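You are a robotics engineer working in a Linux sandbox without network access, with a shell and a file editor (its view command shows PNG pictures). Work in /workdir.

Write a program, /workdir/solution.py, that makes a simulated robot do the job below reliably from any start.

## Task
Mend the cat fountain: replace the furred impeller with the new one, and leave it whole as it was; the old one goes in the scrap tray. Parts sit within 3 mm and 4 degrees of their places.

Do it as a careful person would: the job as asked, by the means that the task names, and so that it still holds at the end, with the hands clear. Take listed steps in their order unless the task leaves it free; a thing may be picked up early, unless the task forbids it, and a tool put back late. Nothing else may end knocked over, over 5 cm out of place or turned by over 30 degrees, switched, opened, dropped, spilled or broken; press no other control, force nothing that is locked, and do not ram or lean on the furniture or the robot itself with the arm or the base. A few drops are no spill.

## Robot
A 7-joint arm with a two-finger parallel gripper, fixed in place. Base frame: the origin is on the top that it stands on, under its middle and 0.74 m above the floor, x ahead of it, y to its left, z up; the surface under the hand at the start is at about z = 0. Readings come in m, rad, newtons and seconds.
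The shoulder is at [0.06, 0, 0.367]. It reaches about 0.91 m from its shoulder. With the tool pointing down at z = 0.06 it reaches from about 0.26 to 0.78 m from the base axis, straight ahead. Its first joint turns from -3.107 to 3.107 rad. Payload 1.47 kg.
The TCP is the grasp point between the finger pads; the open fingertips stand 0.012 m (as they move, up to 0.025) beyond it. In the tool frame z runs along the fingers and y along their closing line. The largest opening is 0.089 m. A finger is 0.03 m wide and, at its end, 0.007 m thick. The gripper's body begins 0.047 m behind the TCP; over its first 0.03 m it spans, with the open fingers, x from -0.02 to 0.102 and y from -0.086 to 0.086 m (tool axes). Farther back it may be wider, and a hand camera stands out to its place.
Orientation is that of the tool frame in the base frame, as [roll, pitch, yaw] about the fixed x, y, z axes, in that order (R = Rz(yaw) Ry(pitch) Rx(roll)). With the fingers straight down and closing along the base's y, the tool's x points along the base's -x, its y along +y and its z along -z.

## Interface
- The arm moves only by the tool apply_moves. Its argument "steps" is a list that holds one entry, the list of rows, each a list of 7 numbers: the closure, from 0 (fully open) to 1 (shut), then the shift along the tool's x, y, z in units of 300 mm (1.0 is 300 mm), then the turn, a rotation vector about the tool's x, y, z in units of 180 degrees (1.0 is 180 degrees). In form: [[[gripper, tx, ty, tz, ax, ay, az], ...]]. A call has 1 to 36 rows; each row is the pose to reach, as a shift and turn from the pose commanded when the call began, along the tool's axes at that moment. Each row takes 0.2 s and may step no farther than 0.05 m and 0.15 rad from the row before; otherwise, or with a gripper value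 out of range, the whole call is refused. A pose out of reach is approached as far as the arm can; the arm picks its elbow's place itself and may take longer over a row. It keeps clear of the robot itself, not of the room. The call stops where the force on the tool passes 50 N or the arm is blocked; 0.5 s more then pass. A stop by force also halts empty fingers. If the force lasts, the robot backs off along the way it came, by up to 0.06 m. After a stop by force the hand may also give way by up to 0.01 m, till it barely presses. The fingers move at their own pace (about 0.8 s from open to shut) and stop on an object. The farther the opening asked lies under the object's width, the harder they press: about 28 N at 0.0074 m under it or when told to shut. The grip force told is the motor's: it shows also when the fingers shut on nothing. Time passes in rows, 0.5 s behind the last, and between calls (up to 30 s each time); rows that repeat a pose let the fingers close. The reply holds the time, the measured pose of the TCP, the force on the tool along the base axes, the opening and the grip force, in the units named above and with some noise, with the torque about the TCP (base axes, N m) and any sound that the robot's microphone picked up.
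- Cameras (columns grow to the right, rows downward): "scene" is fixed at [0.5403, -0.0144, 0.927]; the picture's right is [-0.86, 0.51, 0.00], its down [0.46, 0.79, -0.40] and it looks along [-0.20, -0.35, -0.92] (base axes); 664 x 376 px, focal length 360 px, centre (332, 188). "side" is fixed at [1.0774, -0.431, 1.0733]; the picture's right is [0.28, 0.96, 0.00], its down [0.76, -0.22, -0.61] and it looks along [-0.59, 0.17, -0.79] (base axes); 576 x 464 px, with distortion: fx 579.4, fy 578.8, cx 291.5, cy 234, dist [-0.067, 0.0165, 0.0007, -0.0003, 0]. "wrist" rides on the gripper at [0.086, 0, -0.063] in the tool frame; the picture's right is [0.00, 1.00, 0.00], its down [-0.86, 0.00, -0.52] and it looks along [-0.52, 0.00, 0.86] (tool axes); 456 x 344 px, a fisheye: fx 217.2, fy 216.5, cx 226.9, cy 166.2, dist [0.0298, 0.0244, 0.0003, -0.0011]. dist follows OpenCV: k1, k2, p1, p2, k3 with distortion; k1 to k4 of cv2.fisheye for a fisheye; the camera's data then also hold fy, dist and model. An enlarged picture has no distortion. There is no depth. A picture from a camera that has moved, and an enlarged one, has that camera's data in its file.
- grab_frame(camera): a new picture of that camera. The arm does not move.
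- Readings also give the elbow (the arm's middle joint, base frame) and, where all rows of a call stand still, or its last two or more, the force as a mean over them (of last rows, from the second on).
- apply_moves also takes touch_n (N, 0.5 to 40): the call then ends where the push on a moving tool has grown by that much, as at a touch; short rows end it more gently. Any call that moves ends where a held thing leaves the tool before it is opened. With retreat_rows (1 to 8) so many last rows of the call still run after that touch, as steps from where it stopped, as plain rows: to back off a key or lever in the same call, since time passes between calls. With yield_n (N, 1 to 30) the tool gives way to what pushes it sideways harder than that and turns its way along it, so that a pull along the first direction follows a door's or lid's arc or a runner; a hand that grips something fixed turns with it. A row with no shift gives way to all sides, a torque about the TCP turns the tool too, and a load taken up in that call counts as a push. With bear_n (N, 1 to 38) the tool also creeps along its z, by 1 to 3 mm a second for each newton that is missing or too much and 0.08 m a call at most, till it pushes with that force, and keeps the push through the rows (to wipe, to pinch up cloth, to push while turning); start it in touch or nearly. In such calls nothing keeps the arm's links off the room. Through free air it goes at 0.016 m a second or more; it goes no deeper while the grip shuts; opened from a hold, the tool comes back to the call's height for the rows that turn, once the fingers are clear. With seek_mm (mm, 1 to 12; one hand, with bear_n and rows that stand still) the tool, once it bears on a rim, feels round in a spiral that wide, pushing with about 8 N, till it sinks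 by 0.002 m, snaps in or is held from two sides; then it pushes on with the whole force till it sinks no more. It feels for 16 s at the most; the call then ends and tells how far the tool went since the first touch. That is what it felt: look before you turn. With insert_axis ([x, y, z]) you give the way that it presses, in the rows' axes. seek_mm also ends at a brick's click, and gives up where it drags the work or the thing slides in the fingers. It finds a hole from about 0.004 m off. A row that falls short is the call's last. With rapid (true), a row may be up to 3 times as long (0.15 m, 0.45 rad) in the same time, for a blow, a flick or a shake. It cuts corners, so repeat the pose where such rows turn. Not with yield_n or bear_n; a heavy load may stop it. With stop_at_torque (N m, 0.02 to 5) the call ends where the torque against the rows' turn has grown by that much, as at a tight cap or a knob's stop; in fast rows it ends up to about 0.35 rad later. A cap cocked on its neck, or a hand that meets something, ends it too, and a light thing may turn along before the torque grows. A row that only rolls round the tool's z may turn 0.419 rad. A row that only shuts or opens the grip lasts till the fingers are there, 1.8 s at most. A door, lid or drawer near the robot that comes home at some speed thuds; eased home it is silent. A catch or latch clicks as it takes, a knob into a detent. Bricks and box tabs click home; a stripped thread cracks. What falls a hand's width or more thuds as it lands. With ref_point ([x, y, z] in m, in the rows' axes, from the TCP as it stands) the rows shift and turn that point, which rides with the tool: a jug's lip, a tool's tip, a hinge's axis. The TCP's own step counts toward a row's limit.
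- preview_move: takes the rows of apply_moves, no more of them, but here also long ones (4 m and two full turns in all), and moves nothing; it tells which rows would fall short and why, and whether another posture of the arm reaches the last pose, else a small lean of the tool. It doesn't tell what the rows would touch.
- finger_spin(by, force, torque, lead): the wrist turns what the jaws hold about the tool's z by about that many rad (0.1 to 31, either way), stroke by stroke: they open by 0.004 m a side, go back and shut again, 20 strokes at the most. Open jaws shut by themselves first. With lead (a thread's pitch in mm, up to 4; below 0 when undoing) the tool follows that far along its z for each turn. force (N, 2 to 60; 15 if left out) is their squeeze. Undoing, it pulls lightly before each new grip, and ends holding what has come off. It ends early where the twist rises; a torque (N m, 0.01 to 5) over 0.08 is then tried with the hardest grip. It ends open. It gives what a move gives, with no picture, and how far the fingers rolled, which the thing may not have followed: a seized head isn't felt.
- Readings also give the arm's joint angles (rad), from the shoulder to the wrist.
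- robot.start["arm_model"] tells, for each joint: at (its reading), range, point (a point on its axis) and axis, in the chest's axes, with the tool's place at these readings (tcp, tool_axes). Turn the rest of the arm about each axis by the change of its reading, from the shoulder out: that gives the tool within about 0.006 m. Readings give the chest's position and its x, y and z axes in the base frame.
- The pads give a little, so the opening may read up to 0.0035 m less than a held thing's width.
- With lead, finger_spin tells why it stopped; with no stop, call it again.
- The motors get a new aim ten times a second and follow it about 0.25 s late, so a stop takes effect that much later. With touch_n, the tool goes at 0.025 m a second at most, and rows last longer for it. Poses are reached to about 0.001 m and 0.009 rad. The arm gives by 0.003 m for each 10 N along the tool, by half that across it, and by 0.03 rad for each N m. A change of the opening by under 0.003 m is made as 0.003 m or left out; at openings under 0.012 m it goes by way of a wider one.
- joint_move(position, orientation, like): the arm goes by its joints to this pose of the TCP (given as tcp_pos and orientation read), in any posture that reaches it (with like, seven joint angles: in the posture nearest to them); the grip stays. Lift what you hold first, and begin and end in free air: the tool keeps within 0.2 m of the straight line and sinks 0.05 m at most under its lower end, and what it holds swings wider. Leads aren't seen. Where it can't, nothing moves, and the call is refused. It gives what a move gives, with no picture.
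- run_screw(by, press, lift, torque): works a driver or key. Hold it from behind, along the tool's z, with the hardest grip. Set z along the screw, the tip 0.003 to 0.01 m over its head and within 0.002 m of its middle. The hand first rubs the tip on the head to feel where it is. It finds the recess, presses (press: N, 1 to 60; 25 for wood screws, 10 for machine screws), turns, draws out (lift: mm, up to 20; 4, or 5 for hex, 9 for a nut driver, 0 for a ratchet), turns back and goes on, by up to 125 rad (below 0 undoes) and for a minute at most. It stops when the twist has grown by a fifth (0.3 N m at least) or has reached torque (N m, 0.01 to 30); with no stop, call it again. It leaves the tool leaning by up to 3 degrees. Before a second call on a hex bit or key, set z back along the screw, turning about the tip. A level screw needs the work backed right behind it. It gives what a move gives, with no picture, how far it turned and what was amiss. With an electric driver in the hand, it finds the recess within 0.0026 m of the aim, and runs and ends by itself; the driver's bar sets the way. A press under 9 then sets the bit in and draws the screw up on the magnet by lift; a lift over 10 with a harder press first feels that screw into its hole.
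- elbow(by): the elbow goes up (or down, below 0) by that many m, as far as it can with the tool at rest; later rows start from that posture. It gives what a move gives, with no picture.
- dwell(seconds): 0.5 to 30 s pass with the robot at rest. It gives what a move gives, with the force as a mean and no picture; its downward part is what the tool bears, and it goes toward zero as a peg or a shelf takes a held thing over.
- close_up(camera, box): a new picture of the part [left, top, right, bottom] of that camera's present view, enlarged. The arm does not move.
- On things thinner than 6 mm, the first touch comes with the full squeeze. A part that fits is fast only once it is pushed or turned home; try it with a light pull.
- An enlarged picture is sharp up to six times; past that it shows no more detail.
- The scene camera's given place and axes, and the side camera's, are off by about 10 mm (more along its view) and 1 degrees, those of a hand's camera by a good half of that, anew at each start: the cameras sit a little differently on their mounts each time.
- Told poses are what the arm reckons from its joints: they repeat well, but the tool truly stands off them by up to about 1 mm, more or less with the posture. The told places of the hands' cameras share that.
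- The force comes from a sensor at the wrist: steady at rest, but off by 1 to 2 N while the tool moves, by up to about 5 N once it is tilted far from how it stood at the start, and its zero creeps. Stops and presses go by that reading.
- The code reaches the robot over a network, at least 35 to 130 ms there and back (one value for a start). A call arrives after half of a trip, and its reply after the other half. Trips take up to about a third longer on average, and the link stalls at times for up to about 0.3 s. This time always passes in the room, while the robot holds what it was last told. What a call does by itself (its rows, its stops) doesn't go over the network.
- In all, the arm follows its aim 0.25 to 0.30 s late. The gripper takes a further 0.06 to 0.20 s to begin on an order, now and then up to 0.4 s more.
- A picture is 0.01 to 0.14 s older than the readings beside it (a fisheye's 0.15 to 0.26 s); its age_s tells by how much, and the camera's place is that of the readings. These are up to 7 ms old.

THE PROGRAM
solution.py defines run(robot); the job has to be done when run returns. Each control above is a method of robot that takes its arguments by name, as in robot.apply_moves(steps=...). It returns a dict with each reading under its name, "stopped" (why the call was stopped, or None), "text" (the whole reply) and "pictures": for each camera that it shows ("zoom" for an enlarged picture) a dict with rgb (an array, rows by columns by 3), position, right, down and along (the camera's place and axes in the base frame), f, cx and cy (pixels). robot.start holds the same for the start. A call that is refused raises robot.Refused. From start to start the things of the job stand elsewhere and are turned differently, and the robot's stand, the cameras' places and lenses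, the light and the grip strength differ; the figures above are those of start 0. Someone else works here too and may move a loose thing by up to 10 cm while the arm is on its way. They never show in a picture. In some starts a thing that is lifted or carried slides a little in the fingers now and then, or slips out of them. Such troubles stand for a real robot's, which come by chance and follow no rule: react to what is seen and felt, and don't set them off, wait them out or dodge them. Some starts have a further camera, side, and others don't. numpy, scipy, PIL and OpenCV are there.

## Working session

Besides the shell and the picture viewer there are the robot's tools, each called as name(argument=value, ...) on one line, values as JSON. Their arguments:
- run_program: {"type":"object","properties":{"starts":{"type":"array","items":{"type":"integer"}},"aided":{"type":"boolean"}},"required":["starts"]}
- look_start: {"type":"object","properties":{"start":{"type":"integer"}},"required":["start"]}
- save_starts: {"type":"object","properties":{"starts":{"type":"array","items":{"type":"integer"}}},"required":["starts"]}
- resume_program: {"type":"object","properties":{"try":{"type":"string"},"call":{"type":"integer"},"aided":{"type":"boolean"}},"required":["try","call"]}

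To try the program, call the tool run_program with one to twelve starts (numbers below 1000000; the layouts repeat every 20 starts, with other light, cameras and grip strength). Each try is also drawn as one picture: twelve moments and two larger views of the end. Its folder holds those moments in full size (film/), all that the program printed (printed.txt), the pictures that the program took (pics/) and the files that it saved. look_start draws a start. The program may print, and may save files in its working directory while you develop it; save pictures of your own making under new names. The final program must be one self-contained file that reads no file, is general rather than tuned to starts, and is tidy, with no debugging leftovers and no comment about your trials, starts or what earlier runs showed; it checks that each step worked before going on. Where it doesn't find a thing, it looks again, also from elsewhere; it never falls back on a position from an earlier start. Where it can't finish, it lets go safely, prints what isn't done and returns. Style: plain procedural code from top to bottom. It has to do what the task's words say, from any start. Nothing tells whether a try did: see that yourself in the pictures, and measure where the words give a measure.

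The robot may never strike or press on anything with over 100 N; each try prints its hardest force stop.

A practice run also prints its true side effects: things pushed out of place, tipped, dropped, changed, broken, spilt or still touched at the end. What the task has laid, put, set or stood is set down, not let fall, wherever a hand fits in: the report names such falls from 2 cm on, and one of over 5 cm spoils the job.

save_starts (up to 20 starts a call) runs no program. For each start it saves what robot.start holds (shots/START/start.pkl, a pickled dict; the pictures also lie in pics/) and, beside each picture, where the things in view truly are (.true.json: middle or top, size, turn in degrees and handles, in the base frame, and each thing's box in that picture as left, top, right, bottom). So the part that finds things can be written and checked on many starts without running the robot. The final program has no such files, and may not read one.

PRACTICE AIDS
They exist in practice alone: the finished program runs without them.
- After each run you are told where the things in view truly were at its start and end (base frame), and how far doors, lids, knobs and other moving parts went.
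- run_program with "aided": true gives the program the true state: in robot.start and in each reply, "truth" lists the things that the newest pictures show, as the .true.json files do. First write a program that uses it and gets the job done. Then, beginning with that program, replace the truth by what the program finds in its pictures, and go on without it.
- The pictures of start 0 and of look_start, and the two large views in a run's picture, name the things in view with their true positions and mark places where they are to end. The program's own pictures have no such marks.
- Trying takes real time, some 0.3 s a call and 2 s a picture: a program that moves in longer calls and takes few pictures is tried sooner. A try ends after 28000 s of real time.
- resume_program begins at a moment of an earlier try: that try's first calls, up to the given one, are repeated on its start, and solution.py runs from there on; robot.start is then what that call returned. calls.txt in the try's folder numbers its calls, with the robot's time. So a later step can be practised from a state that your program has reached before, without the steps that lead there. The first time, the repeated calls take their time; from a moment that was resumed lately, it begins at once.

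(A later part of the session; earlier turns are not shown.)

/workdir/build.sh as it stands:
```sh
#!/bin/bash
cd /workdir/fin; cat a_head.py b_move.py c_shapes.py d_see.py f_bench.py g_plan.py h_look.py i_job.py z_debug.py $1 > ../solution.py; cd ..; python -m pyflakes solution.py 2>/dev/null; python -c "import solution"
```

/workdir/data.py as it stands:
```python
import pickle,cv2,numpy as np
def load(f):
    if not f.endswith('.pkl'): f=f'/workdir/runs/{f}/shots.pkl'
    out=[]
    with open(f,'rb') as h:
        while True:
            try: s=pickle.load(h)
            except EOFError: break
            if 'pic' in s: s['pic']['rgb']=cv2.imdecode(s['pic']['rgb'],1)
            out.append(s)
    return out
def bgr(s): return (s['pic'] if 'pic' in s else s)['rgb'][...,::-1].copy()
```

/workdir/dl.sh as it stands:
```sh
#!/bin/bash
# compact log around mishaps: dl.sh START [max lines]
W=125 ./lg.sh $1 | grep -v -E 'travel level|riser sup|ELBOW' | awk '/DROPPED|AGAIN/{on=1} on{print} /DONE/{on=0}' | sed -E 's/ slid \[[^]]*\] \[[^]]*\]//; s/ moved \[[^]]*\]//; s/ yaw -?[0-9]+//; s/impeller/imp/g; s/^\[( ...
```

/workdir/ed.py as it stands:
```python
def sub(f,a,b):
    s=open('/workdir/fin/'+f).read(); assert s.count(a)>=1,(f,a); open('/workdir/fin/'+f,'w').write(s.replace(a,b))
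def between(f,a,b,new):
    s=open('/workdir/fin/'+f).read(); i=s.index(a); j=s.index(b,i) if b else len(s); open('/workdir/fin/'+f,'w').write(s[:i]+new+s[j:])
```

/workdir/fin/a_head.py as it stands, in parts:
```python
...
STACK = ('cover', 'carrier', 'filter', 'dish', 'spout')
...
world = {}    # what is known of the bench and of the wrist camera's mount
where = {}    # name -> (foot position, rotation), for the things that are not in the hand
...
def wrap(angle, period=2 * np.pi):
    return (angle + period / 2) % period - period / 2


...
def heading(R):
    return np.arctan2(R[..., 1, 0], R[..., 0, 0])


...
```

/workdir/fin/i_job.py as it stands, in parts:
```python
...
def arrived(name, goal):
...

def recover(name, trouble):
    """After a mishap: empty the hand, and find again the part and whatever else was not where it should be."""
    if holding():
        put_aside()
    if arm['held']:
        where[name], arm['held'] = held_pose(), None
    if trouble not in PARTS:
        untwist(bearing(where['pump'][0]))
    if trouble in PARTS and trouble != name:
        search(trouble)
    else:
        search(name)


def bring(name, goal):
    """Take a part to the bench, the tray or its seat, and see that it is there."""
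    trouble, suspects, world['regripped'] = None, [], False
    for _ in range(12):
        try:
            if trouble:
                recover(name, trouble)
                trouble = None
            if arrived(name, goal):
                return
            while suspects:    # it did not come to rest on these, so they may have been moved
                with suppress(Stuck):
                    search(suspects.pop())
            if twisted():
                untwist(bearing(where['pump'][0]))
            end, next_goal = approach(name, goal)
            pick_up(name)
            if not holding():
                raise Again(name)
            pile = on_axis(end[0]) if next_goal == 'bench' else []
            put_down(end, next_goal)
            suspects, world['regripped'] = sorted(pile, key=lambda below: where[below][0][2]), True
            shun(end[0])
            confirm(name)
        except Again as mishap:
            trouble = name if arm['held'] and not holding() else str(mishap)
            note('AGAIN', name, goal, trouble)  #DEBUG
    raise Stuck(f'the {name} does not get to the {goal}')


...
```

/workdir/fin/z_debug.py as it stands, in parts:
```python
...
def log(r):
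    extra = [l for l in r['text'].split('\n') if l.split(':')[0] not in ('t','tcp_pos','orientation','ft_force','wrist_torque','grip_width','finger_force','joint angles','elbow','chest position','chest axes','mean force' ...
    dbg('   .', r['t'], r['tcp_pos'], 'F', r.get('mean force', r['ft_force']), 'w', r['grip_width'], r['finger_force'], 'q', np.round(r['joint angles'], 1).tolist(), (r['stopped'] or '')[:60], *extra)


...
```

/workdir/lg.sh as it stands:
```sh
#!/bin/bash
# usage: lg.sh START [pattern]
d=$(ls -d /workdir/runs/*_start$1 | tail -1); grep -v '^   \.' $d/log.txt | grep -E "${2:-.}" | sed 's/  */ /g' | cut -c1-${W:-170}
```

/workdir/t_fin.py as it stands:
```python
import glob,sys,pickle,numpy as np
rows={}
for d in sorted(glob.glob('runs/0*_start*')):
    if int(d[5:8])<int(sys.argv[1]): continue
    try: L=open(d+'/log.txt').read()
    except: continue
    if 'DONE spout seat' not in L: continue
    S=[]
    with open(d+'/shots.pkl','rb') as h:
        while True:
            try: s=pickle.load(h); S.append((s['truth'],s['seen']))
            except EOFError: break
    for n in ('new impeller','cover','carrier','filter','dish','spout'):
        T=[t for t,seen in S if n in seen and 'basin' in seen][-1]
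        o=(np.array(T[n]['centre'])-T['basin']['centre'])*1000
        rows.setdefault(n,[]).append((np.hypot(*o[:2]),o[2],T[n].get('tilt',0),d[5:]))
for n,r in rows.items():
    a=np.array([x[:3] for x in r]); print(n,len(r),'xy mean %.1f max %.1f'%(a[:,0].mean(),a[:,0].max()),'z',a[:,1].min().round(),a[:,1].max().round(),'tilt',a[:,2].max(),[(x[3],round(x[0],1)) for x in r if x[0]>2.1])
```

run_program(starts=[139,144,164,179,142,145,146,147,148,150,152,153], aided=true)

```text
start 139: the program ran to its end; ended at 599 s after 347 calls; force stops 0; side effects: none; picture: runs/028_start139/film.png
truly, at the start (base frame, m): fountain basin middle [0.448, 0.097, 0.036], turned -1.0 degrees; new impeller middle [0.227, -0.084, 0.014], turned -108.0 degrees; drinking dish middle [0.448, 0.097, 0.079], turned -1.0 degrees; flower spout middle [0.448, 0.097, 0.108], turned -1.0 degrees; scrap tray inside top [0.76, 0.12, 0.004], turned 180.0 degrees; cat fountain leaflet middle [0.48, 0.398, 0.133], turned 7.0 degrees
truly, at the end (base frame, m): fountain basin middle [0.445, 0.098, 0.036], turned 0.0 degrees; new impeller middle [0.444, 0.098, 0.028], turned -59.0 degrees; drinking dish middle [0.445, 0.098, 0.079], turned -1.0 degrees; flower spout middle [0.445, 0.099, 0.108], turned -1.0 degrees; furred impeller middle [0.76, 0.119, 0.018], turned -31.0 degrees; scrap tray inside top [0.76, 0.12, 0.004], turned 180.0 degrees; cat fountain leaflet middle [0.48, 0.398, 0.133], turned 7.0 degrees
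t 599 {'AGAIN': 1, 'PUSH': 3, 'SEEK': 1, 'search': 3}

start 144: the program ran to its end; ended at 543 s after 323 calls; force stops 0; side effects: none; picture: runs/028_start144/film.png
truly, at the start (base frame, m): fountain basin middle [0.428, 0.099, 0.036], turned 13.0 degrees; new impeller middle [0.307, -0.094, 0.014], turned -26.0 degrees; drinking dish middle [0.428, 0.099, 0.079], turned 13.0 degrees; flower spout middle [0.428, 0.099, 0.108], turned 13.0 degrees; scrap tray inside top [0.76, 0.12, 0.004], turned 180.0 degrees; cat fountain leaflet middle [0.448, 0.36, 0.133], turned -9.0 degrees; jade cutting middle [0.68, -0.06, 0.094], turned -163.0 degrees; scrap tray middle [0.76, 0.12, 0.011], turned 0.0 degrees
truly, at the end (base frame, m): fountain basin middle [0.429, 0.097, 0.036], turned 13.0 degrees; new impeller middle [0.429, 0.098, 0.028], turned 14.0 degrees; drinking dish middle [0.429, 0.096, 0.079], turned 13.0 degrees; flower spout middle [0.429, 0.098, 0.108], turned 13.0 degrees; furred impeller middle [0.76, 0.122, 0.018], turned -91.0 degrees; scrap tray inside top [0.76, 0.12, 0.004], turned 180.0 degrees; cat fountain leaflet middle [0.448, 0.36, 0.133], turned -9.0 degrees
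t 543 {'PUSH': 1, 'SEEK': 1, 'search': 2}

start 164: the program ran to its end; ended at 525 s after 307 calls; force stops 0; side effects: none; picture: runs/028_start164/film.png
truly, at the start (base frame, m): fountain basin middle [0.428, 0.099, 0.036], turned 13.0 degrees; new impeller middle [0.307, -0.094, 0.014], turned -26.0 degrees; drinking dish middle [0.428, 0.099, 0.079], turned 13.0 degrees; flower spout middle [0.428, 0.099, 0.108], turned 13.0 degrees; scrap tray inside top [0.76, 0.12, 0.004], turned 180.0 degrees; jade cutting middle [0.68, -0.06, 0.094], turned -163.0 degrees
truly, at the end (base frame, m): fountain basin middle [0.427, 0.1, 0.036], turned 13.0 degrees; new impeller middle [0.427, 0.1, 0.028], turned 13.0 degrees; drinking dish middle [0.427, 0.1, 0.079], turned 13.0 degrees; flower spout middle [0.428, 0.101, 0.108], turned 13.0 degrees; furred impeller middle [0.76, 0.12, 0.018], turned 89.0 degrees; scrap tray inside top [0.76, 0.12, 0.004], turned 180.0 degrees; cat fountain leaflet middle [0.448, 0.36, 0.133], turned -9.0 degrees
t 525 {'search': 2}

start 179: the program ran to its end; ended at 510 s after 320 calls; force stops 0; side effects: none; picture: runs/028_start179/film.png
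truly, at the start (base frame, m): fountain basin middle [0.448, 0.097, 0.036], turned -1.0 degrees; new impeller middle [0.227, -0.084, 0.014], turned -108.0 degrees; drinking dish middle [0.448, 0.097, 0.079], turned -1.0 degrees; flower spout middle [0.448, 0.097, 0.108], turned -1.0 degrees; scrap tray inside top [0.76, 0.12, 0.004], turned 180.0 degrees; jade cutting middle [0.68, -0.06, 0.094], turned -163.0 degrees
truly, at the end (base frame, m): fountain basin middle [0.448, 0.095, 0.036], turned -1.0 degrees; new impeller middle [0.448, 0.095, 0.028], turned -64.0 degrees; drinking dish middle [0.449, 0.094, 0.079], turned -1.0 degrees; flower spout middle [0.449, 0.095, 0.108], turned 0.0 degrees; furred impeller middle [0.761, 0.118, 0.018], turned 89.0 degrees; scrap tray inside top [0.76, 0.12, 0.004], turned 180.0 degrees; cat fountain leaflet middle [0.48, 0.398, 0.133], turned 7.0 degrees; jade cutting middle [0.68, -0.06, 0.094], turned -163.0 degrees
t 510 {'PUSH': 1, 'search': 2, 'JOINT MOVE': 1}

start 142: the program ran to its end; ended at 435 s after 311 calls; force stops 0; side effects: none; picture: runs/028_start142/film.png
truly, at the start (base frame, m): fountain basin middle [0.173, -0.491, 0.036], turned 59.0 degrees; new impeller middle [0.204, -0.655, 0.014], turned -109.0 degrees; drinking dish middle [0.173, -0.491, 0.079], turned 59.0 degrees; flower spout middle [0.173, -0.491, 0.108], turned 59.0 degrees; scrap tray inside top [0.08, -0.19, 0.004], turned -90.0 degrees; cat fountain leaflet middle [-0.121, -0.576, 0.133], turned 96.0 degrees; jade cutting middle [0.26, -0.27, 0.094], turned -73.0 degrees
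truly, at the end (base frame, m): fountain basin middle [0.173, -0.491, 0.036], turned 59.0 degrees; new impeller middle [0.173, -0.492, 0.028], turned -61.0 degrees; drinking dish middle [0.173, -0.492, 0.079], turned 59.0 degrees; flower spout middle [0.173, -0.492, 0.108], turned 59.0 degrees; furred impeller middle [0.079, -0.188, 0.018], turned 30.0 degrees; scrap tray inside top [0.08, -0.19, 0.004], turned -90.0 degrees; jade cutting middle [0.26, -0.27, 0.094], turned -73.0 degrees; cat fountain leaflet middle [-0.121, -0.576, 0.133], turned 96.0 degrees
t 435 {'PUSH': 3, 'SEEK': 1, 'search': 2}

start 145: the program ran to its end; ended at 484 s after 314 calls; force stops 0; side effects: none; picture: runs/028_start145/film.png
truly, at the start (base frame, m): fountain basin middle [0.175, -0.526, 0.036], turned 40.0 degrees; new impeller middle [0.258, -0.734, 0.014], turned 120.0 degrees; drinking dish middle [0.175, -0.526, 0.079], turned 40.0 degrees; flower spout middle [0.175, -0.526, 0.108], turned 40.0 degrees; scrap tray inside top [0.08, -0.19, 0.004], turned -90.0 degrees; cat fountain leaflet middle [-0.185, -0.498, 0.133], turned 101.0 degrees; cedar ring middle [-0.12, -0.15, 0.008], turned 179.0 degrees
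truly, at the end (base frame, m): fountain basin middle [0.175, -0.526, 0.036], turned 40.0 degrees; new impeller middle [0.175, -0.526, 0.028], turned 158.0 degrees; drinking dish middle [0.176, -0.525, 0.079], turned 40.0 degrees; flower spout middle [0.175, -0.526, 0.108], turned 40.0 degrees; furred impeller middle [0.081, -0.187, 0.018], turned 29.0 degrees; scrap tray inside top [0.08, -0.19, 0.004], turned -90.0 degrees; jade cutting middle [0.26, -0.27, 0.094], turned -72.0 degrees
t 484 {'PUSH': 1, 'search': 2}

start 146: the program ran to its end; ended at 466 s after 327 calls; force stops 0; side effects: none; picture: runs/028_start146/film.png
truly, at the start (base frame, m): fountain basin middle [0.443, -0.317, 0.036], turned 147.0 degrees; new impeller middle [0.613, -0.142, 0.014], turned 110.0 degrees; drinking dish middle [0.443, -0.317, 0.079], turned 147.0 degrees; flower spout middle [0.443, -0.317, 0.108], turned 147.0 degrees; scrap tray inside top [0.191, -0.078, 0.004], turned -45.0 degrees; jade cutting middle [0.375, -0.007, 0.094], turned -27.0 degrees
truly, at the end (base frame, m): fountain basin middle [0.443, -0.316, 0.036], turned 147.0 degrees; new impeller middle [0.444, -0.316, 0.028], turned 146.0 degrees; drinking dish middle [0.443, -0.316, 0.079], turned 148.0 degrees; flower spout middle [0.444, -0.316, 0.108], turned 148.0 degrees; furred impeller middle [0.198, -0.084, 0.018], turned 135.0 degrees; scrap tray inside top [0.191, -0.078, 0.004], turned -45.0 degrees; cat fountain leaflet middle [0.267, -0.481, 0.133], turned 133.0 degrees
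t 466 {'PUSH': 3, 'search': 2}

start 147: the program ran to its end; ended at 526 s after 357 calls; force stops 0; side effects: none; picture: runs/028_start147/film.png
truly, at the start (base frame, m): fountain basin middle [0.363, 0.381, 0.036], turned -146.0 degrees; new impeller middle [0.414, 0.701, 0.014], turned -163.0 degrees; drinking dish middle [0.363, 0.381, 0.079], turned -146.0 degrees; flower spout middle [0.363, 0.381, 0.108], turned -146.0 degrees; scrap tray inside top [0.184, 0.156, 0.004], turned 45.0 degrees; jade cutting middle [0.114, 0.339, 0.094], turned 62.0 degrees; scrap tray middle [0.184, 0.156, 0.011], turned -135.0 degrees
truly, at the end (base frame, m): fountain basin middle [0.363, 0.378, 0.036], turned -146.0 degrees; new impeller middle [0.363, 0.379, 0.028], turned -87.0 degrees; drinking dish middle [0.363, 0.378, 0.079], turned -146.0 degrees; flower spout middle [0.364, 0.379, 0.108], turned -146.0 degrees; furred impeller middle [0.2, 0.171, 0.018], turned -135.0 degrees; scrap tray inside top [0.184, 0.156, 0.004], turned 45.0 degrees; jade cutting middle [0.114, 0.339, 0.094], turned 62.0 degrees
t 526 {'PUSH': 2, 'SEEK': 1, 'search': 2}

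start 148: the program ran to its end; ended at 487 s after 315 calls; force stops 0; side effects: none; picture: runs/028_start148/film.png
truly, at the start (base frame, m): fountain basin middle [0.121, -0.569, 0.036], turned 70.0 degrees; new impeller middle [0.333, -0.626, 0.014], turned -17.0 degrees; drinking dish middle [0.121, -0.569, 0.079], turned 70.0 degrees; flower spout middle [0.121, -0.569, 0.108], turned 70.0 degrees; scrap tray inside top [0.08, -0.19, 0.004], turned -90.0 degrees; cat fountain leaflet middle [-0.141, -0.5, 0.133], turned 80.0 degrees; cedar ring middle [-0.12, -0.15, 0.008], turned 179.0 degrees; scrap tray middle [0.08, -0.19, 0.011], turned 90.0 degrees
truly, at the end (base frame, m): fountain basin middle [0.121, -0.57, 0.036], turned 70.0 degrees; new impeller middle [0.121, -0.569, 0.028], turned -111.0 degrees; drinking dish middle [0.121, -0.57, 0.079], turned 70.0 degrees; flower spout middle [0.121, -0.57, 0.108], turned 70.0 degrees; furred impeller middle [0.08, -0.19, 0.018], turned 90.0 degrees; scrap tray inside top [0.08, -0.19, 0.004], turned -90.0 degrees; cat fountain leaflet middle [-0.141, -0.5, 0.133], turned 80.0 degrees
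t 487 {'PUSH': 2, 'SEEK': 1, 'search': 2}

start 150: the program ran to its end; ended at 611 s after 330 calls; force stops 0; side effects: none; picture: runs/028_start150/film.png
truly, at the start (base frame, m): fountain basin middle [0.588, -0.251, 0.036], turned 114.0 degrees; new impeller middle [0.691, -0.357, 0.014], turned -129.0 degrees; drinking dish middle [0.588, -0.251, 0.079], turned 114.0 degrees; flower spout middle [0.588, -0.251, 0.108], turned 114.0 degrees; scrap tray inside top [0.297, -0.113, 0.004], turned -45.0 degrees; jade cutting middle [0.481, -0.043, 0.094], turned -27.0 degrees; scrap tray middle [0.297, -0.113, 0.011], turned 135.0 degrees; cat fountain leaflet middle [0.439, -0.454, 0.133], turned 132.0 degrees
truly, at the end (base frame, m): fountain basin middle [0.585, -0.249, 0.036], turned 114.0 degrees; new impeller middle [0.585, -0.249, 0.028], turned -67.0 degrees; drinking dish middle [0.586, -0.249, 0.079], turned 115.0 degrees; flower spout middle [0.584, -0.249, 0.108], turned 114.0 degrees; furred impeller middle [0.296, -0.113, 0.018], turned 163.0 degrees; scrap tray inside top [0.297, -0.113, 0.004], turned -45.0 degrees; cat fountain leaflet middle [0.439, -0.454, 0.133], turned 132.0 degrees; jade cutting middle [0.481, -0.043, 0.094], turned -27.0 degrees
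t 611 {'PUSH': 2, 'SEEK': 1, 'search': 2}

start 152: the program ran to its end; ended at 472 s after 324 calls; force stops 0; side effects: none; picture: runs/028_start152/film.png
truly, at the start (base frame, m): fountain basin middle [0.325, -0.539, 0.036], turned 166.0 degrees; new impeller middle [0.49, -0.592, 0.014], turned -176.0 degrees; drinking dish middle [0.325, -0.539, 0.079], turned 166.0 degrees; flower spout middle [0.325, -0.539, 0.108], turned 166.0 degrees; scrap tray inside top [0.085, -0.325, 0.004], turned -45.0 degrees; jade cutting middle [0.269, -0.255, 0.094], turned -27.0 degrees; scrap tray middle [0.085, -0.325, 0.011], turned 135.0 degrees
truly, at the end (base frame, m): fountain basin middle [0.328, -0.539, 0.036], turned 166.0 degrees; new impeller middle [0.328, -0.539, 0.028], turned -74.0 degrees; drinking dish middle [0.328, -0.539, 0.079], turned 165.0 degrees; flower spout middle [0.328, -0.539, 0.108], turned 166.0 degrees; furred impeller middle [0.086, -0.323, 0.018], turned 105.0 degrees; scrap tray inside top [0.085, -0.325, 0.004], turned -45.0 degrees; jade cutting middle [0.269, -0.255, 0.094], turned -27.0 degrees
t 472 {'PUSH': 3, 'SEEK': 2, 'search': 2}

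start 153: the program ran to its end; ended at 451 s after 320 calls; force stops 0; side effects: none; picture: runs/028_start153/film.png
truly, at the start (base frame, m): fountain basin middle [0.582, -0.282, 0.036], turned -171.0 degrees; new impeller middle [0.545, -0.465, 0.014], turned -35.0 degrees; drinking dish middle [0.582, -0.282, 0.079], turned -171.0 degrees; flower spout middle [0.582, -0.282, 0.108], turned -171.0 degrees; scrap tray inside top [0.262, -0.148, 0.004], turned -45.0 degrees; cat fountain leaflet middle [0.275, -0.525, 0.133], turned 135.0 degrees; cedar ring middle [0.092, -0.262, 0.008], turned -136.0 degrees; scrap tray middle [0.262, -0.148, 0.011], turned 135.0 degrees
truly, at the end (base frame, m): fountain basin middle [0.582, -0.285, 0.036], turned -171.0 degrees; new impeller middle [0.582, -0.285, 0.028], turned 68.0 degrees; drinking dish middle [0.582, -0.285, 0.079], turned -171.0 degrees; flower spout middle [0.582, -0.285, 0.108], turned -171.0 degrees; furred impeller middle [0.261, -0.149, 0.018], turned -74.0 degrees; scrap tray inside top [0.262, -0.148, 0.004], turned -45.0 degrees; jade cutting middle [0.445, -0.078, 0.094], turned -27.0 degrees
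t 451 {'PUSH': 1, 'search': 2}
```

```bash
cd /workdir; python t_fin.py 27; ./dl.sh 139 14; grep -H "travel level" runs/028*/log.txt | awk '$NF>0.010{print $1,$5,$NF}' | sed 's/runs.//; s/.log.txt:/ /' | sort -k4 -rn | head; grep -h "stretched\|its end" runs/028*/log.txt | cut -c1-250; grep -n -B6 "AGAIN" runs/028_start139/log.txt | cut -c1-220; ./lg.sh 147 'SET|PUSH|SEEK|plan'
```

```text
new impeller 24 xy mean 0.5 max 1.0 z -8.0 -8.0 tilt 0.0 []
cover 24 xy mean 0.0 max 0.0 z 28.0 28.0 tilt 0.0 []
carrier 24 xy mean 0.6 max 1.4 z 29.0 29.0 tilt 0.0 []
filter 24 xy mean 0.6 max 1.4 z 28.0 28.0 tilt 0.0 []
dish 24 xy mean 0.7 max 1.4 z 43.0 43.0 tilt 0.0 []
spout 24 xy mean 0.7 max 1.4 z 72.0 72.0 tilt 0.0 []
[517 #60] AGAIN spout seat spout
[543 #64] search spout [0.569 0.018 0.016] best 0.75 ERR [-0.4 0.8 -0.0] tilt 3/0
[543 #64] plan spout seat cost 3.47 lean 0.00 [0.445 0.1 0.092] tilt 0.0
[563 #65] confirm spout sup 0.94 ERR [-0.4 1.1 -0.5] tilt 0/0
[567 #66] confirm spout sup 0.87 ERR [-0.2 1.0 -0.5] tilt 1/0
[580 #67] in hand spout sup 0.88 ERR [-0.8 1.0 -0.5] tilt 1/0
[580 #67] confirm dish sup 0.97 ERR [-0.0 1.5 -0.1] tilt 0/0
[585 #67] PUSH from 0.0131
[589 #67] PUSH from 0.0031
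[592 #67] SET spout seat 0.0000
[595 #68] confirm spout sup 0.94 ERR [-0.1 0.4 -0.5] tilt 0/0
[595 #68] DONE spout seat ERR [-0.1 0.3 -0.5] tilt 0/0
367-[504.6 #59] plan spout seat cost 0.44 lean 0.00 [0.445 0.1   0.092] tilt 0.0
368-[504.6 #59] travel level 0.253 short 0.000
369-   . 506.3 [0.4432, 0.098, 0.2535] F [-0.2, -0.5, -0.1] w 0.0652 0.0 q [0.4, -0.2, -0.2, 2.4, -0.0, 0.8, -0.1] 
370-   . 508.6 [0.5886, 0.0791, 0.2531] F [-0.3, -0.8, 0.2] w 0.0652 0.1 q [0.4, 0.3, -0.2, 1.9, 0.1, 1.0, 0.3] 
371-   . 517.2 [0.5882, 0.0785, 0.0628] F [-0.22, -0.52, -0.03] w 0.0652 0.0 q [0.3, 0.7, -0.2, 2.0, 0.2, 0.5, 0.2] 
372-[517.2 #60] confirm spout sup 0.09 moved [-8.8 -3.1  0. ] ERR [11.2 53.6 -0.5] yaw -17 tilt 0/0
373:[517.2 #60] AGAIN spout seat spout
[76.0 #14] plan spout bench cost 0.97 lean 0.00 [0.464 0.521 0. ] tilt 0.0
[85.2 #15] plan spout bench cost 0.97 lean 0.00 [0.464 0.521 0. ] tilt 0.0
[110.0 #18] SET spout bench -0.0001
[113.3 #19] plan dish bench cost 0.55 lean 0.00 [0.324 0.581 0. ] tilt 0.0
[137.1 #22] SET dish bench 0.0003
[140.4 #23] plan filter bench cost 0.37 lean 0.00 [0.544 0.421 0. ] tilt 0.0
[166.6 #26] SET filter bench 0.0002
[170.0 #27] plan carrier bench cost 1.60 lean 0.00 [0.544 0.421 0.022] tilt 0.0
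[198.6 #30] SET carrier bench 0.0016
[202.0 #31] plan cover bench cost 1.01 lean 0.00 [0.424 0.241 0. ] tilt 0.0
[233.0 #34] SET cover bench 0.0002
[236.6 #35] plan old impeller tray cost 3.68 lean 0.10 [0.204 0.175 0.004] tilt 0.0
[241.0 #36] plan old impeller tray cost 3.69 lean 0.10 [0.204 0.175 0.004] tilt 0.0
[264.5 #39] SET old impeller tray -0.0002
[267.9 #40] plan new impeller seat cost 4.54 lean 0.40 [0.365 0.379 0.014] tilt 0.0
[267.9 #40] plan new impeller bench cost 4.69 lean 0.40 [0.304 0.221 0. ] tilt 0.0
[302.6 #43] SET new impeller bench 0.0000
[305.7 #44] plan new impeller seat cost 1.55 lean 0.00 [0.365 0.379 0.014] tilt 0.0
[332.9 #47] SET new impeller seat 0.0007
[336.0 #48] plan cover seat cost 0.05 lean 0.00 [0.366 0.379 0.019] tilt 0.0
[357.6 #51] PUSH from 0.0083
[359.2 #51] SEEK from 0.0083
[385.9 #51] SET cover seat 0.0091
[397.1 #52] PUSH from 0.0032
[398.6 #52] SET cover seat 0.0032
[412.5 #53] plan carrier seat cost 0.01 lean 0.00 [0.365 0.378 0.05 ] tilt 0.0
[436.5 #56] SET carrier seat 0.0007
[439.8 #57] plan filter seat cost 0.00 lean 0.00 [0.364 0.378 0.053] tilt 0.0
[464.6 #60] SET filter seat -0.0004
[468.0 #61] plan dish seat cost 0.00 lean 0.00 [0.364 0.378 0.066] tilt 0.0
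[493.9 #64] SET dish seat -0.0000
[497.1 #65] plan spout seat cost 0.00 lean 0.00 [0.365 0.379 0.092] tilt 0.0
[518.3 #68] SET spout seat -0.0003
```

```bash
cd /workdir && cat > t_yaw.py <<'E'
import glob,sys,numpy as np
from data import *
rows={}
for d in sorted(glob.glob('/workdir/runs/0*_start*')):
    if int(d.split('/')[-1][:3])<int(sys.argv[1]): continue
    S=load(d+'/shots.pkl')
    for n in ('new impeller','cover','carrier','filter','dish','spout'):
        T=[s['truth'] for s in S if n in s['seen']]
        if not T: continue
        T=T[-1]; b=S[-1]['truth']['basin']['yaw'] if n in('dish','spout') else T['basin']['yaw']; per=60 if 'imp' in n else 360
        rows.setdefault(n,[]).append(((T[n]['yaw']-b+per/2)%per-per/2,d[-3:]))
for n,r in rows.items():
    a=np.array([x[0] for x in r]); print(n,len(a),'sd %.1f'%a.std(),[(x[1],x[0]) for x in r if abs(x[0])>2.5])
E
python t_yaw.py 26; ./lg.sh 151 'spout' | cut -c1-150
```

```text
new impeller 36 sd 2.8 [('128', -3.0), ('134', -3.0), ('137', 3.0), ('139', -15.0), ('171', -3.0), ('179', -3.0)]
cover 36 sd 2.7 [('139', -15.0)]
carrier 36 sd 2.3 [('139', -14.0)]
filter 36 sd 2.6 [('139', -15.0), ('164', -4.0)]
dish 36 sd 2.5 [('139', -15.0)]
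spout 36 sd 2.5 [('139', -14.0), ('151', -4.0), ('160', -3.0)]
[73.6 #14] plan spout bench cost 0.66 lean 0.00 [ 0.469 -0.526 0. ] tilt 0.0
[84.6 #15] confirm spout sup 0.95 moved [-0.2 -0. -0. ] ERR [1.3 -0.4 -0.5] yaw -0 tilt 0/0
[84.6 #15] plan spout bench cost 0.66 lean 0.00 [ 0.469 -0.526 0. ] tilt 0.0
[86.1 #16] confirm spout sup 0.98 moved [-0.3 0.1 -0. ] ERR [1.0 -0.3 -0.5] yaw -1 tilt 0/0
[89.9 #17] confirm spout sup 0.84 moved [ 0.2 0.1 -0. ] ERR [1.2 -0.4 -0.5] yaw -1 tilt 0/0
[101.1 #18] in hand spout sup 0.93 slid [-0.1 -1. -0.4] [-0.4 -0.3 -0.4] ERR [1.2 0.3 -0.1] yaw 0 tilt 1/1
[107.9 #18] SET spout bench 0.0007
[111.2 #19] confirm spout sup 0.94 moved [ 0. -0.2 -0. ] ERR [0.7 -0.1 -0.5] yaw -0 tilt 0/0
[111.2 #19] DONE spout bench ERR [0.7 -0.1 -0.5] yaw -0 tilt 0/0
[419.9 #60] plan spout seat cost 0.00 lean 0.00 [ 0.41 -0.347 0.092] tilt 0.0
[425.3 #61] confirm spout sup 0.96 moved [-0.4 0. -0. ] ERR [0.4 -0.1 -0.5] yaw -0 tilt 0/0
[429.1 #62] confirm spout sup 0.93 moved [ 0.5 0.1 -0. ] ERR [0.8 -0.0 -0.5] yaw -0 tilt 0/0
[435.2 #63] in hand spout sup 0.74 slid [ 0. -1.1 -0.1] [ 0.2 -0.3 -2.3] ERR [1.6 0.0 -0.1] yaw 2 tilt 0/0
[445.0 #63] SET spout seat 0.0019
[448.1 #64] confirm spout sup 0.99 moved [-1.8 0.5 -0. ] ERR [0.8 -0.2 -0.5] yaw 0 tilt 0/0
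[448.1 #64] DONE spout seat ERR [0.8 -0.2 -0.5] yaw 0 tilt 0/0
```

```bash
cd /workdir && ./lg.sh 164 'filter' | cut -c1-150; python - <<'E'
import glob,re,numpy as np
R={}
for d in sorted(glob.glob('runs/02[678]*_start*')):
    for m in re.finditer(r'in hand ([a-z ]+) sup (\S+) slid \[([^\]]*)\] \[([^\]]*)\] ERR \[[^\]]*\] yaw (\S+)',open(d+'/log.txt').read()):
        r=np.array(m.group(4).split(),float); R.setdefault(m.group(1),[]).append((r[2],float(m.group(5))))
for n,a in R.items():
    a=np.array(a); print(n,len(a),'in-hand change sd %.1f'%a[:,0].std(),'err with %.2f'%a[:,1].std(),'err without %.2f'%(a[:,1]+a[:,0]).std())
E
```

```text
[175.2 #22] plan filter bench cost 0.54 lean 0.00 [0.607 0.12 0. ] tilt 0.0
[186.7 #23] confirm filter sup 0.93 moved [-0.1 -0.5 -0. ] ERR [-1.1 0.6 -0.0] yaw 0 tilt 0/0
[191.5 #24] confirm filter sup 0.81 moved [-0.1 0.6 0. ] ERR [-1.1 1.2 0.0] yaw -0 tilt 0/0
[204.6 #25] in hand filter sup 0.92 slid [-0.1 -1. 0.4] [-0.1 -0.1 -0.1] ERR [-1.6 0.8 -0.3] yaw 0 tilt 0/0
[208.9 #25] SET filter bench -0.0006
[212.4 #26] confirm filter sup 0.94 moved [-0.9 -0.4 -0.1] ERR [-1.4 0.8 -0.1] yaw 0 tilt 0/0
[212.4 #26] DONE filter bench ERR [-1.4 0.8 0.0] yaw 0 tilt 0/0
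[412.3 #51] plan filter seat cost 0.18 lean 0.00 [0.426 0.101 0.053] tilt 0.0
[418.0 #52] confirm filter sup 0.92 moved [-0.3 0.4 -0.1] ERR [-1.6 0.2 -0.1] yaw 0 tilt 0/0
[422.1 #53] confirm filter sup 0.90 moved [ 0.4 0.5 -0. ] ERR [-1.3 0.7 -0.0] yaw -0 tilt 0/0
[428.5 #54] in hand filter sup 0.90 slid [ 0.1 -1. 0.6] [-0. 0.1 0. ] ERR [-1.7 0.9 -0.2] yaw -0 tilt 0/0
[434.9 #54] SET filter seat -0.0003
[438.4 #55] confirm filter sup 0.93 moved [-0.2 -0.4 -0. ] ERR [-1.0 0.3 -0.0] yaw 0 tilt 0/0
[438.4 #55] DONE filter seat ERR [-1.0 0.3 0.0] yaw 0 tilt 0/0
spout 72 in-hand change sd 0.9 err with 0.45 err without 0.72
dish 72 in-hand change sd 1.0 err with 0.35 err without 1.04
filter 72 in-hand change sd 1.1 err with 0.35 err without 1.06
carrier 72 in-hand change sd 1.0 err with 0.25 err without 1.01
cover 73 in-hand change sd 0.0 err with 0.00 err without 0.00
old impeller 37 in-hand change sd 3.2 err with 0.86 err without 3.24
new impeller 40 in-hand change sd 2.5 err with 0.87 err without 2.50
```

```bash
cd /workdir && python - <<'E'
from data import *
S=load('/workdir/runs/028_start164/shots.pkl')
print([(k,s['truth']['filter']['yaw'],s['truth']['basin']['yaw']) for k,s in enumerate(S) if 'filter' in s['seen'] and (k<28 or k>50)])
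import numpy as np
for k in (24,54,55): R=S[k]['where'].get('filter'); print(k, R and np.degrees(np.arctan2(R[1][1,0],R[1][0,0])))
E
awk '/plan filter seat/{on=1} on{print} /DONE filter seat/{exit}' runs/028_start164/log.txt | cut -c1-170
```

```text
[(21, 13.0, 13.0), (22, 13.0, 13.0), (23, 13.0, 13.0), (24, 13.0, 13.0), (25, 11.0, 13.0), (26, 11.0, 13.0), (27, 11.0, 13.0), (51, 11.0, 13.0), (52, 11.0, 13.0), (53, 11.0, 13.0), (54, 13.0, 13.0), (55, 9.0, 13.0), (56, 9.0, 13.0), (57, 9.0, 13.0), (58, 9.0, 13.0), (59, 9.0, 13.0)]
24 13.01305691721345
54 None
55 12.830419398593024
[412.3 #51] plan filter seat cost 0.18 lean 0.00 [0.426 0.101 0.053] tilt 0.0
[412.3 #51] travel level 0.125 short 0.000
   . 414.6 [0.6078, 0.1199, 0.1248] F [-0.4, -1.0, -0.2] w 0.0592 0.1 q [0.2, 0.6, 0.1, 1.9, -0.1, 0.7, 0.1] 
   . 418.0 [0.6078, 0.1203, 0.0654] F [-0.18, -1.26, -0.07] w 0.0592 0.1 q [0.2, 0.7, 0.1, 1.8, -0.1, 0.6, 0.1] 
[418.0 #52] confirm filter sup 0.92 moved [-0.3  0.4 -0.1] ERR [-1.6 0.2 -0.1] yaw 0 tilt 0/0
   . 419.1 [0.6071, 0.121, 0.0653] F [-0.1, -1.2, 0.1] w 0.0592 0.0 q [0.2, 0.7, 0.1, 1.8, -0.1, 0.6, 0.1] 
   . 420.8 [0.6073, 0.1204, 0.0366] F [-0.2, -1.4, 0.0] w 0.0592 0.0 q [0.2, 0.8, 0.1, 1.8, -0.1, 0.5, 0.1] 
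   . 422.1 [0.6074, 0.1203, 0.0357] F [-0.07, -1.17, 0.01] w 0.0592 0.0 q [0.2, 0.8, 0.1, 1.8, -0.1, 0.5, 0.1] 
[422.1 #53] confirm filter sup 0.90 moved [ 0.4  0.5 -0. ] ERR [-1.3 0.7 -0.0] yaw -0 tilt 0/0
   . 423.4 [0.6075, 0.1203, 0.0358] F [-0.1, -1.11, 0.08] w 0.0399 28.2 q [0.2, 0.8, 0.1, 1.8, -0.1, 0.5, 0.1] 
   . 424.8 [0.6073, 0.1205, 0.0511] F [-0.1, -1.2, -0.2] w 0.0399 28.3 q [0.2, 0.7, 0.1, 1.8, -0.1, 0.6, 0.1] 
[424.8 #53] travel level 0.150 short 0.000
   . 426.3 [0.6068, 0.12, 0.1508] F [-0.4, -1.0, -0.6] w 0.0399 27.8 q [0.1, 0.5, 0.1, 1.9, -0.1, 0.8, 0.1] 
   . 428.5 [0.4251, 0.1008, 0.1662] F [-0.57, -1.24, -0.41] w 0.0399 28.2 q [0.1, 0.0, 0.1, 2.6, 0.0, 0.6, 0.0] 
[428.5 #54] in hand filter sup 0.90 slid [ 0.1 -1.   0.6] [-0.   0.1  0. ] ERR [-1.7 0.9 -0.2] yaw -0 tilt 0/0
   . 429.9 [0.4256, 0.1, 0.1567] F [0.02, -1.12, -0.45] w 0.0399 28.5 q [0.1, 0.0, 0.1, 2.6, 0.0, 0.5, 0.0] 
   . 433.0 [0.4261, 0.1004, 0.0945] F [0.1, -1.5, -0.3] w 0.0399 27.9 q [0.2, 0.2, 0.1, 2.6, -0.1, 0.3, 0.1] 
   . 434.9 [0.4259, 0.1005, 0.0891] F [0.4, -1.4, 0.2] w 0.0399 28.0 q [0.2, 0.3, 0.1, 2.6, -0.1, 0.3, 0.1] stopped in row 6: the force on the tool changed by as much a
[434.9 #54] SET filter seat -0.0003
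   . 436.1 [0.4258, 0.1005, 0.089] F [0.18, -1.32, 0.08] w 0.0547 0.1 q [0.2, 0.3, 0.1, 2.6, -0.1, 0.3, 0.1] 
   . 437.1 [0.4259, 0.1003, 0.1192] F [-0.2, -1.2, -0.2] w 0.0547 0.1 q [0.1, 0.2, 0.1, 2.6, -0.0, 0.4, 0.1] 
   . 438.4 [0.4258, 0.1004, 0.1422] F [-0.06, -1.44, 0.5] w 0.0547 0.1 q [0.1, 0.1, 0.1, 2.6, -0.0, 0.5, 0.0] 
[438.4 #55] confirm filter sup 0.93 moved [-0.2 -0.4 -0. ] ERR [-1.0 0.3 -0.0] yaw 0 tilt 0/0
[438.4 #55] riser sup 0.74 [-0.  -0.2  0. ] ERR [-1.1 1.1 -0.5] yaw 0 tilt 0/0
[438.4 #55] DONE filter seat ERR [-1.0 0.3 0.0] yaw 0 tilt 0/0
```

```bash
cd /workdir && python - <<'E'
from ed import *
sub('i_job.py','''def recover(name, trouble):''','''def askew(name):
    """Whether a seated part with a pattern is turned otherwise than it was at first."""
    return name in seated and name in STACK[1:] and abs(wrap(heading(where[name][1]) - world['yaw'][name])) > 0.05


def recover(name, trouble):''')
sub('i_job.py','''    for _ in range(12):
        try:
            if trouble:''','''    for attempt in range(12):
        try:
            if trouble:''')
sub('i_job.py','''            if arrived(name, goal):
                return''','''            if arrived(name, goal) and not (goal == 'seat' and attempt < 2 and askew(name)):
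                return''')
E
./build.sh; sed -n '/^def bring/,/^def empty_hand/p' fin/i_job.py
```

```text
def bring(name, goal):
    """Take a part to the bench, the tray or its seat, and see that it is there."""
    trouble, suspects, world['regripped'] = None, [], False
    for attempt in range(12):
        try:
            if trouble:
                recover(name, trouble)
                trouble = None
            if arrived(name, goal) and not (goal == 'seat' and attempt < 2 and askew(name)):
                return
            while suspects:    # it did not come to rest on these, so they may have been moved
                with suppress(Stuck):
                    search(suspects.pop())
            if twisted():
                untwist(bearing(where['pump'][0]))
            end, next_goal = approach(name, goal)
            pick_up(name)
            if not holding():
                raise Again(name)
            pile = on_axis(end[0]) if next_goal == 'bench' else []
            put_down(end, next_goal)
            suspects, world['regripped'] = sorted(pile, key=lambda below: where[below][0][2]), True
            shun(end[0])
            confirm(name)
        except Again as mishap:
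            trouble = name if arm['held'] and not holding() else str(mishap)
            note('AGAIN', name, goal, trouble)  #DEBUG
    raise Stuck(f'the {name} does not get to the {goal}')


def empty_hand():
```

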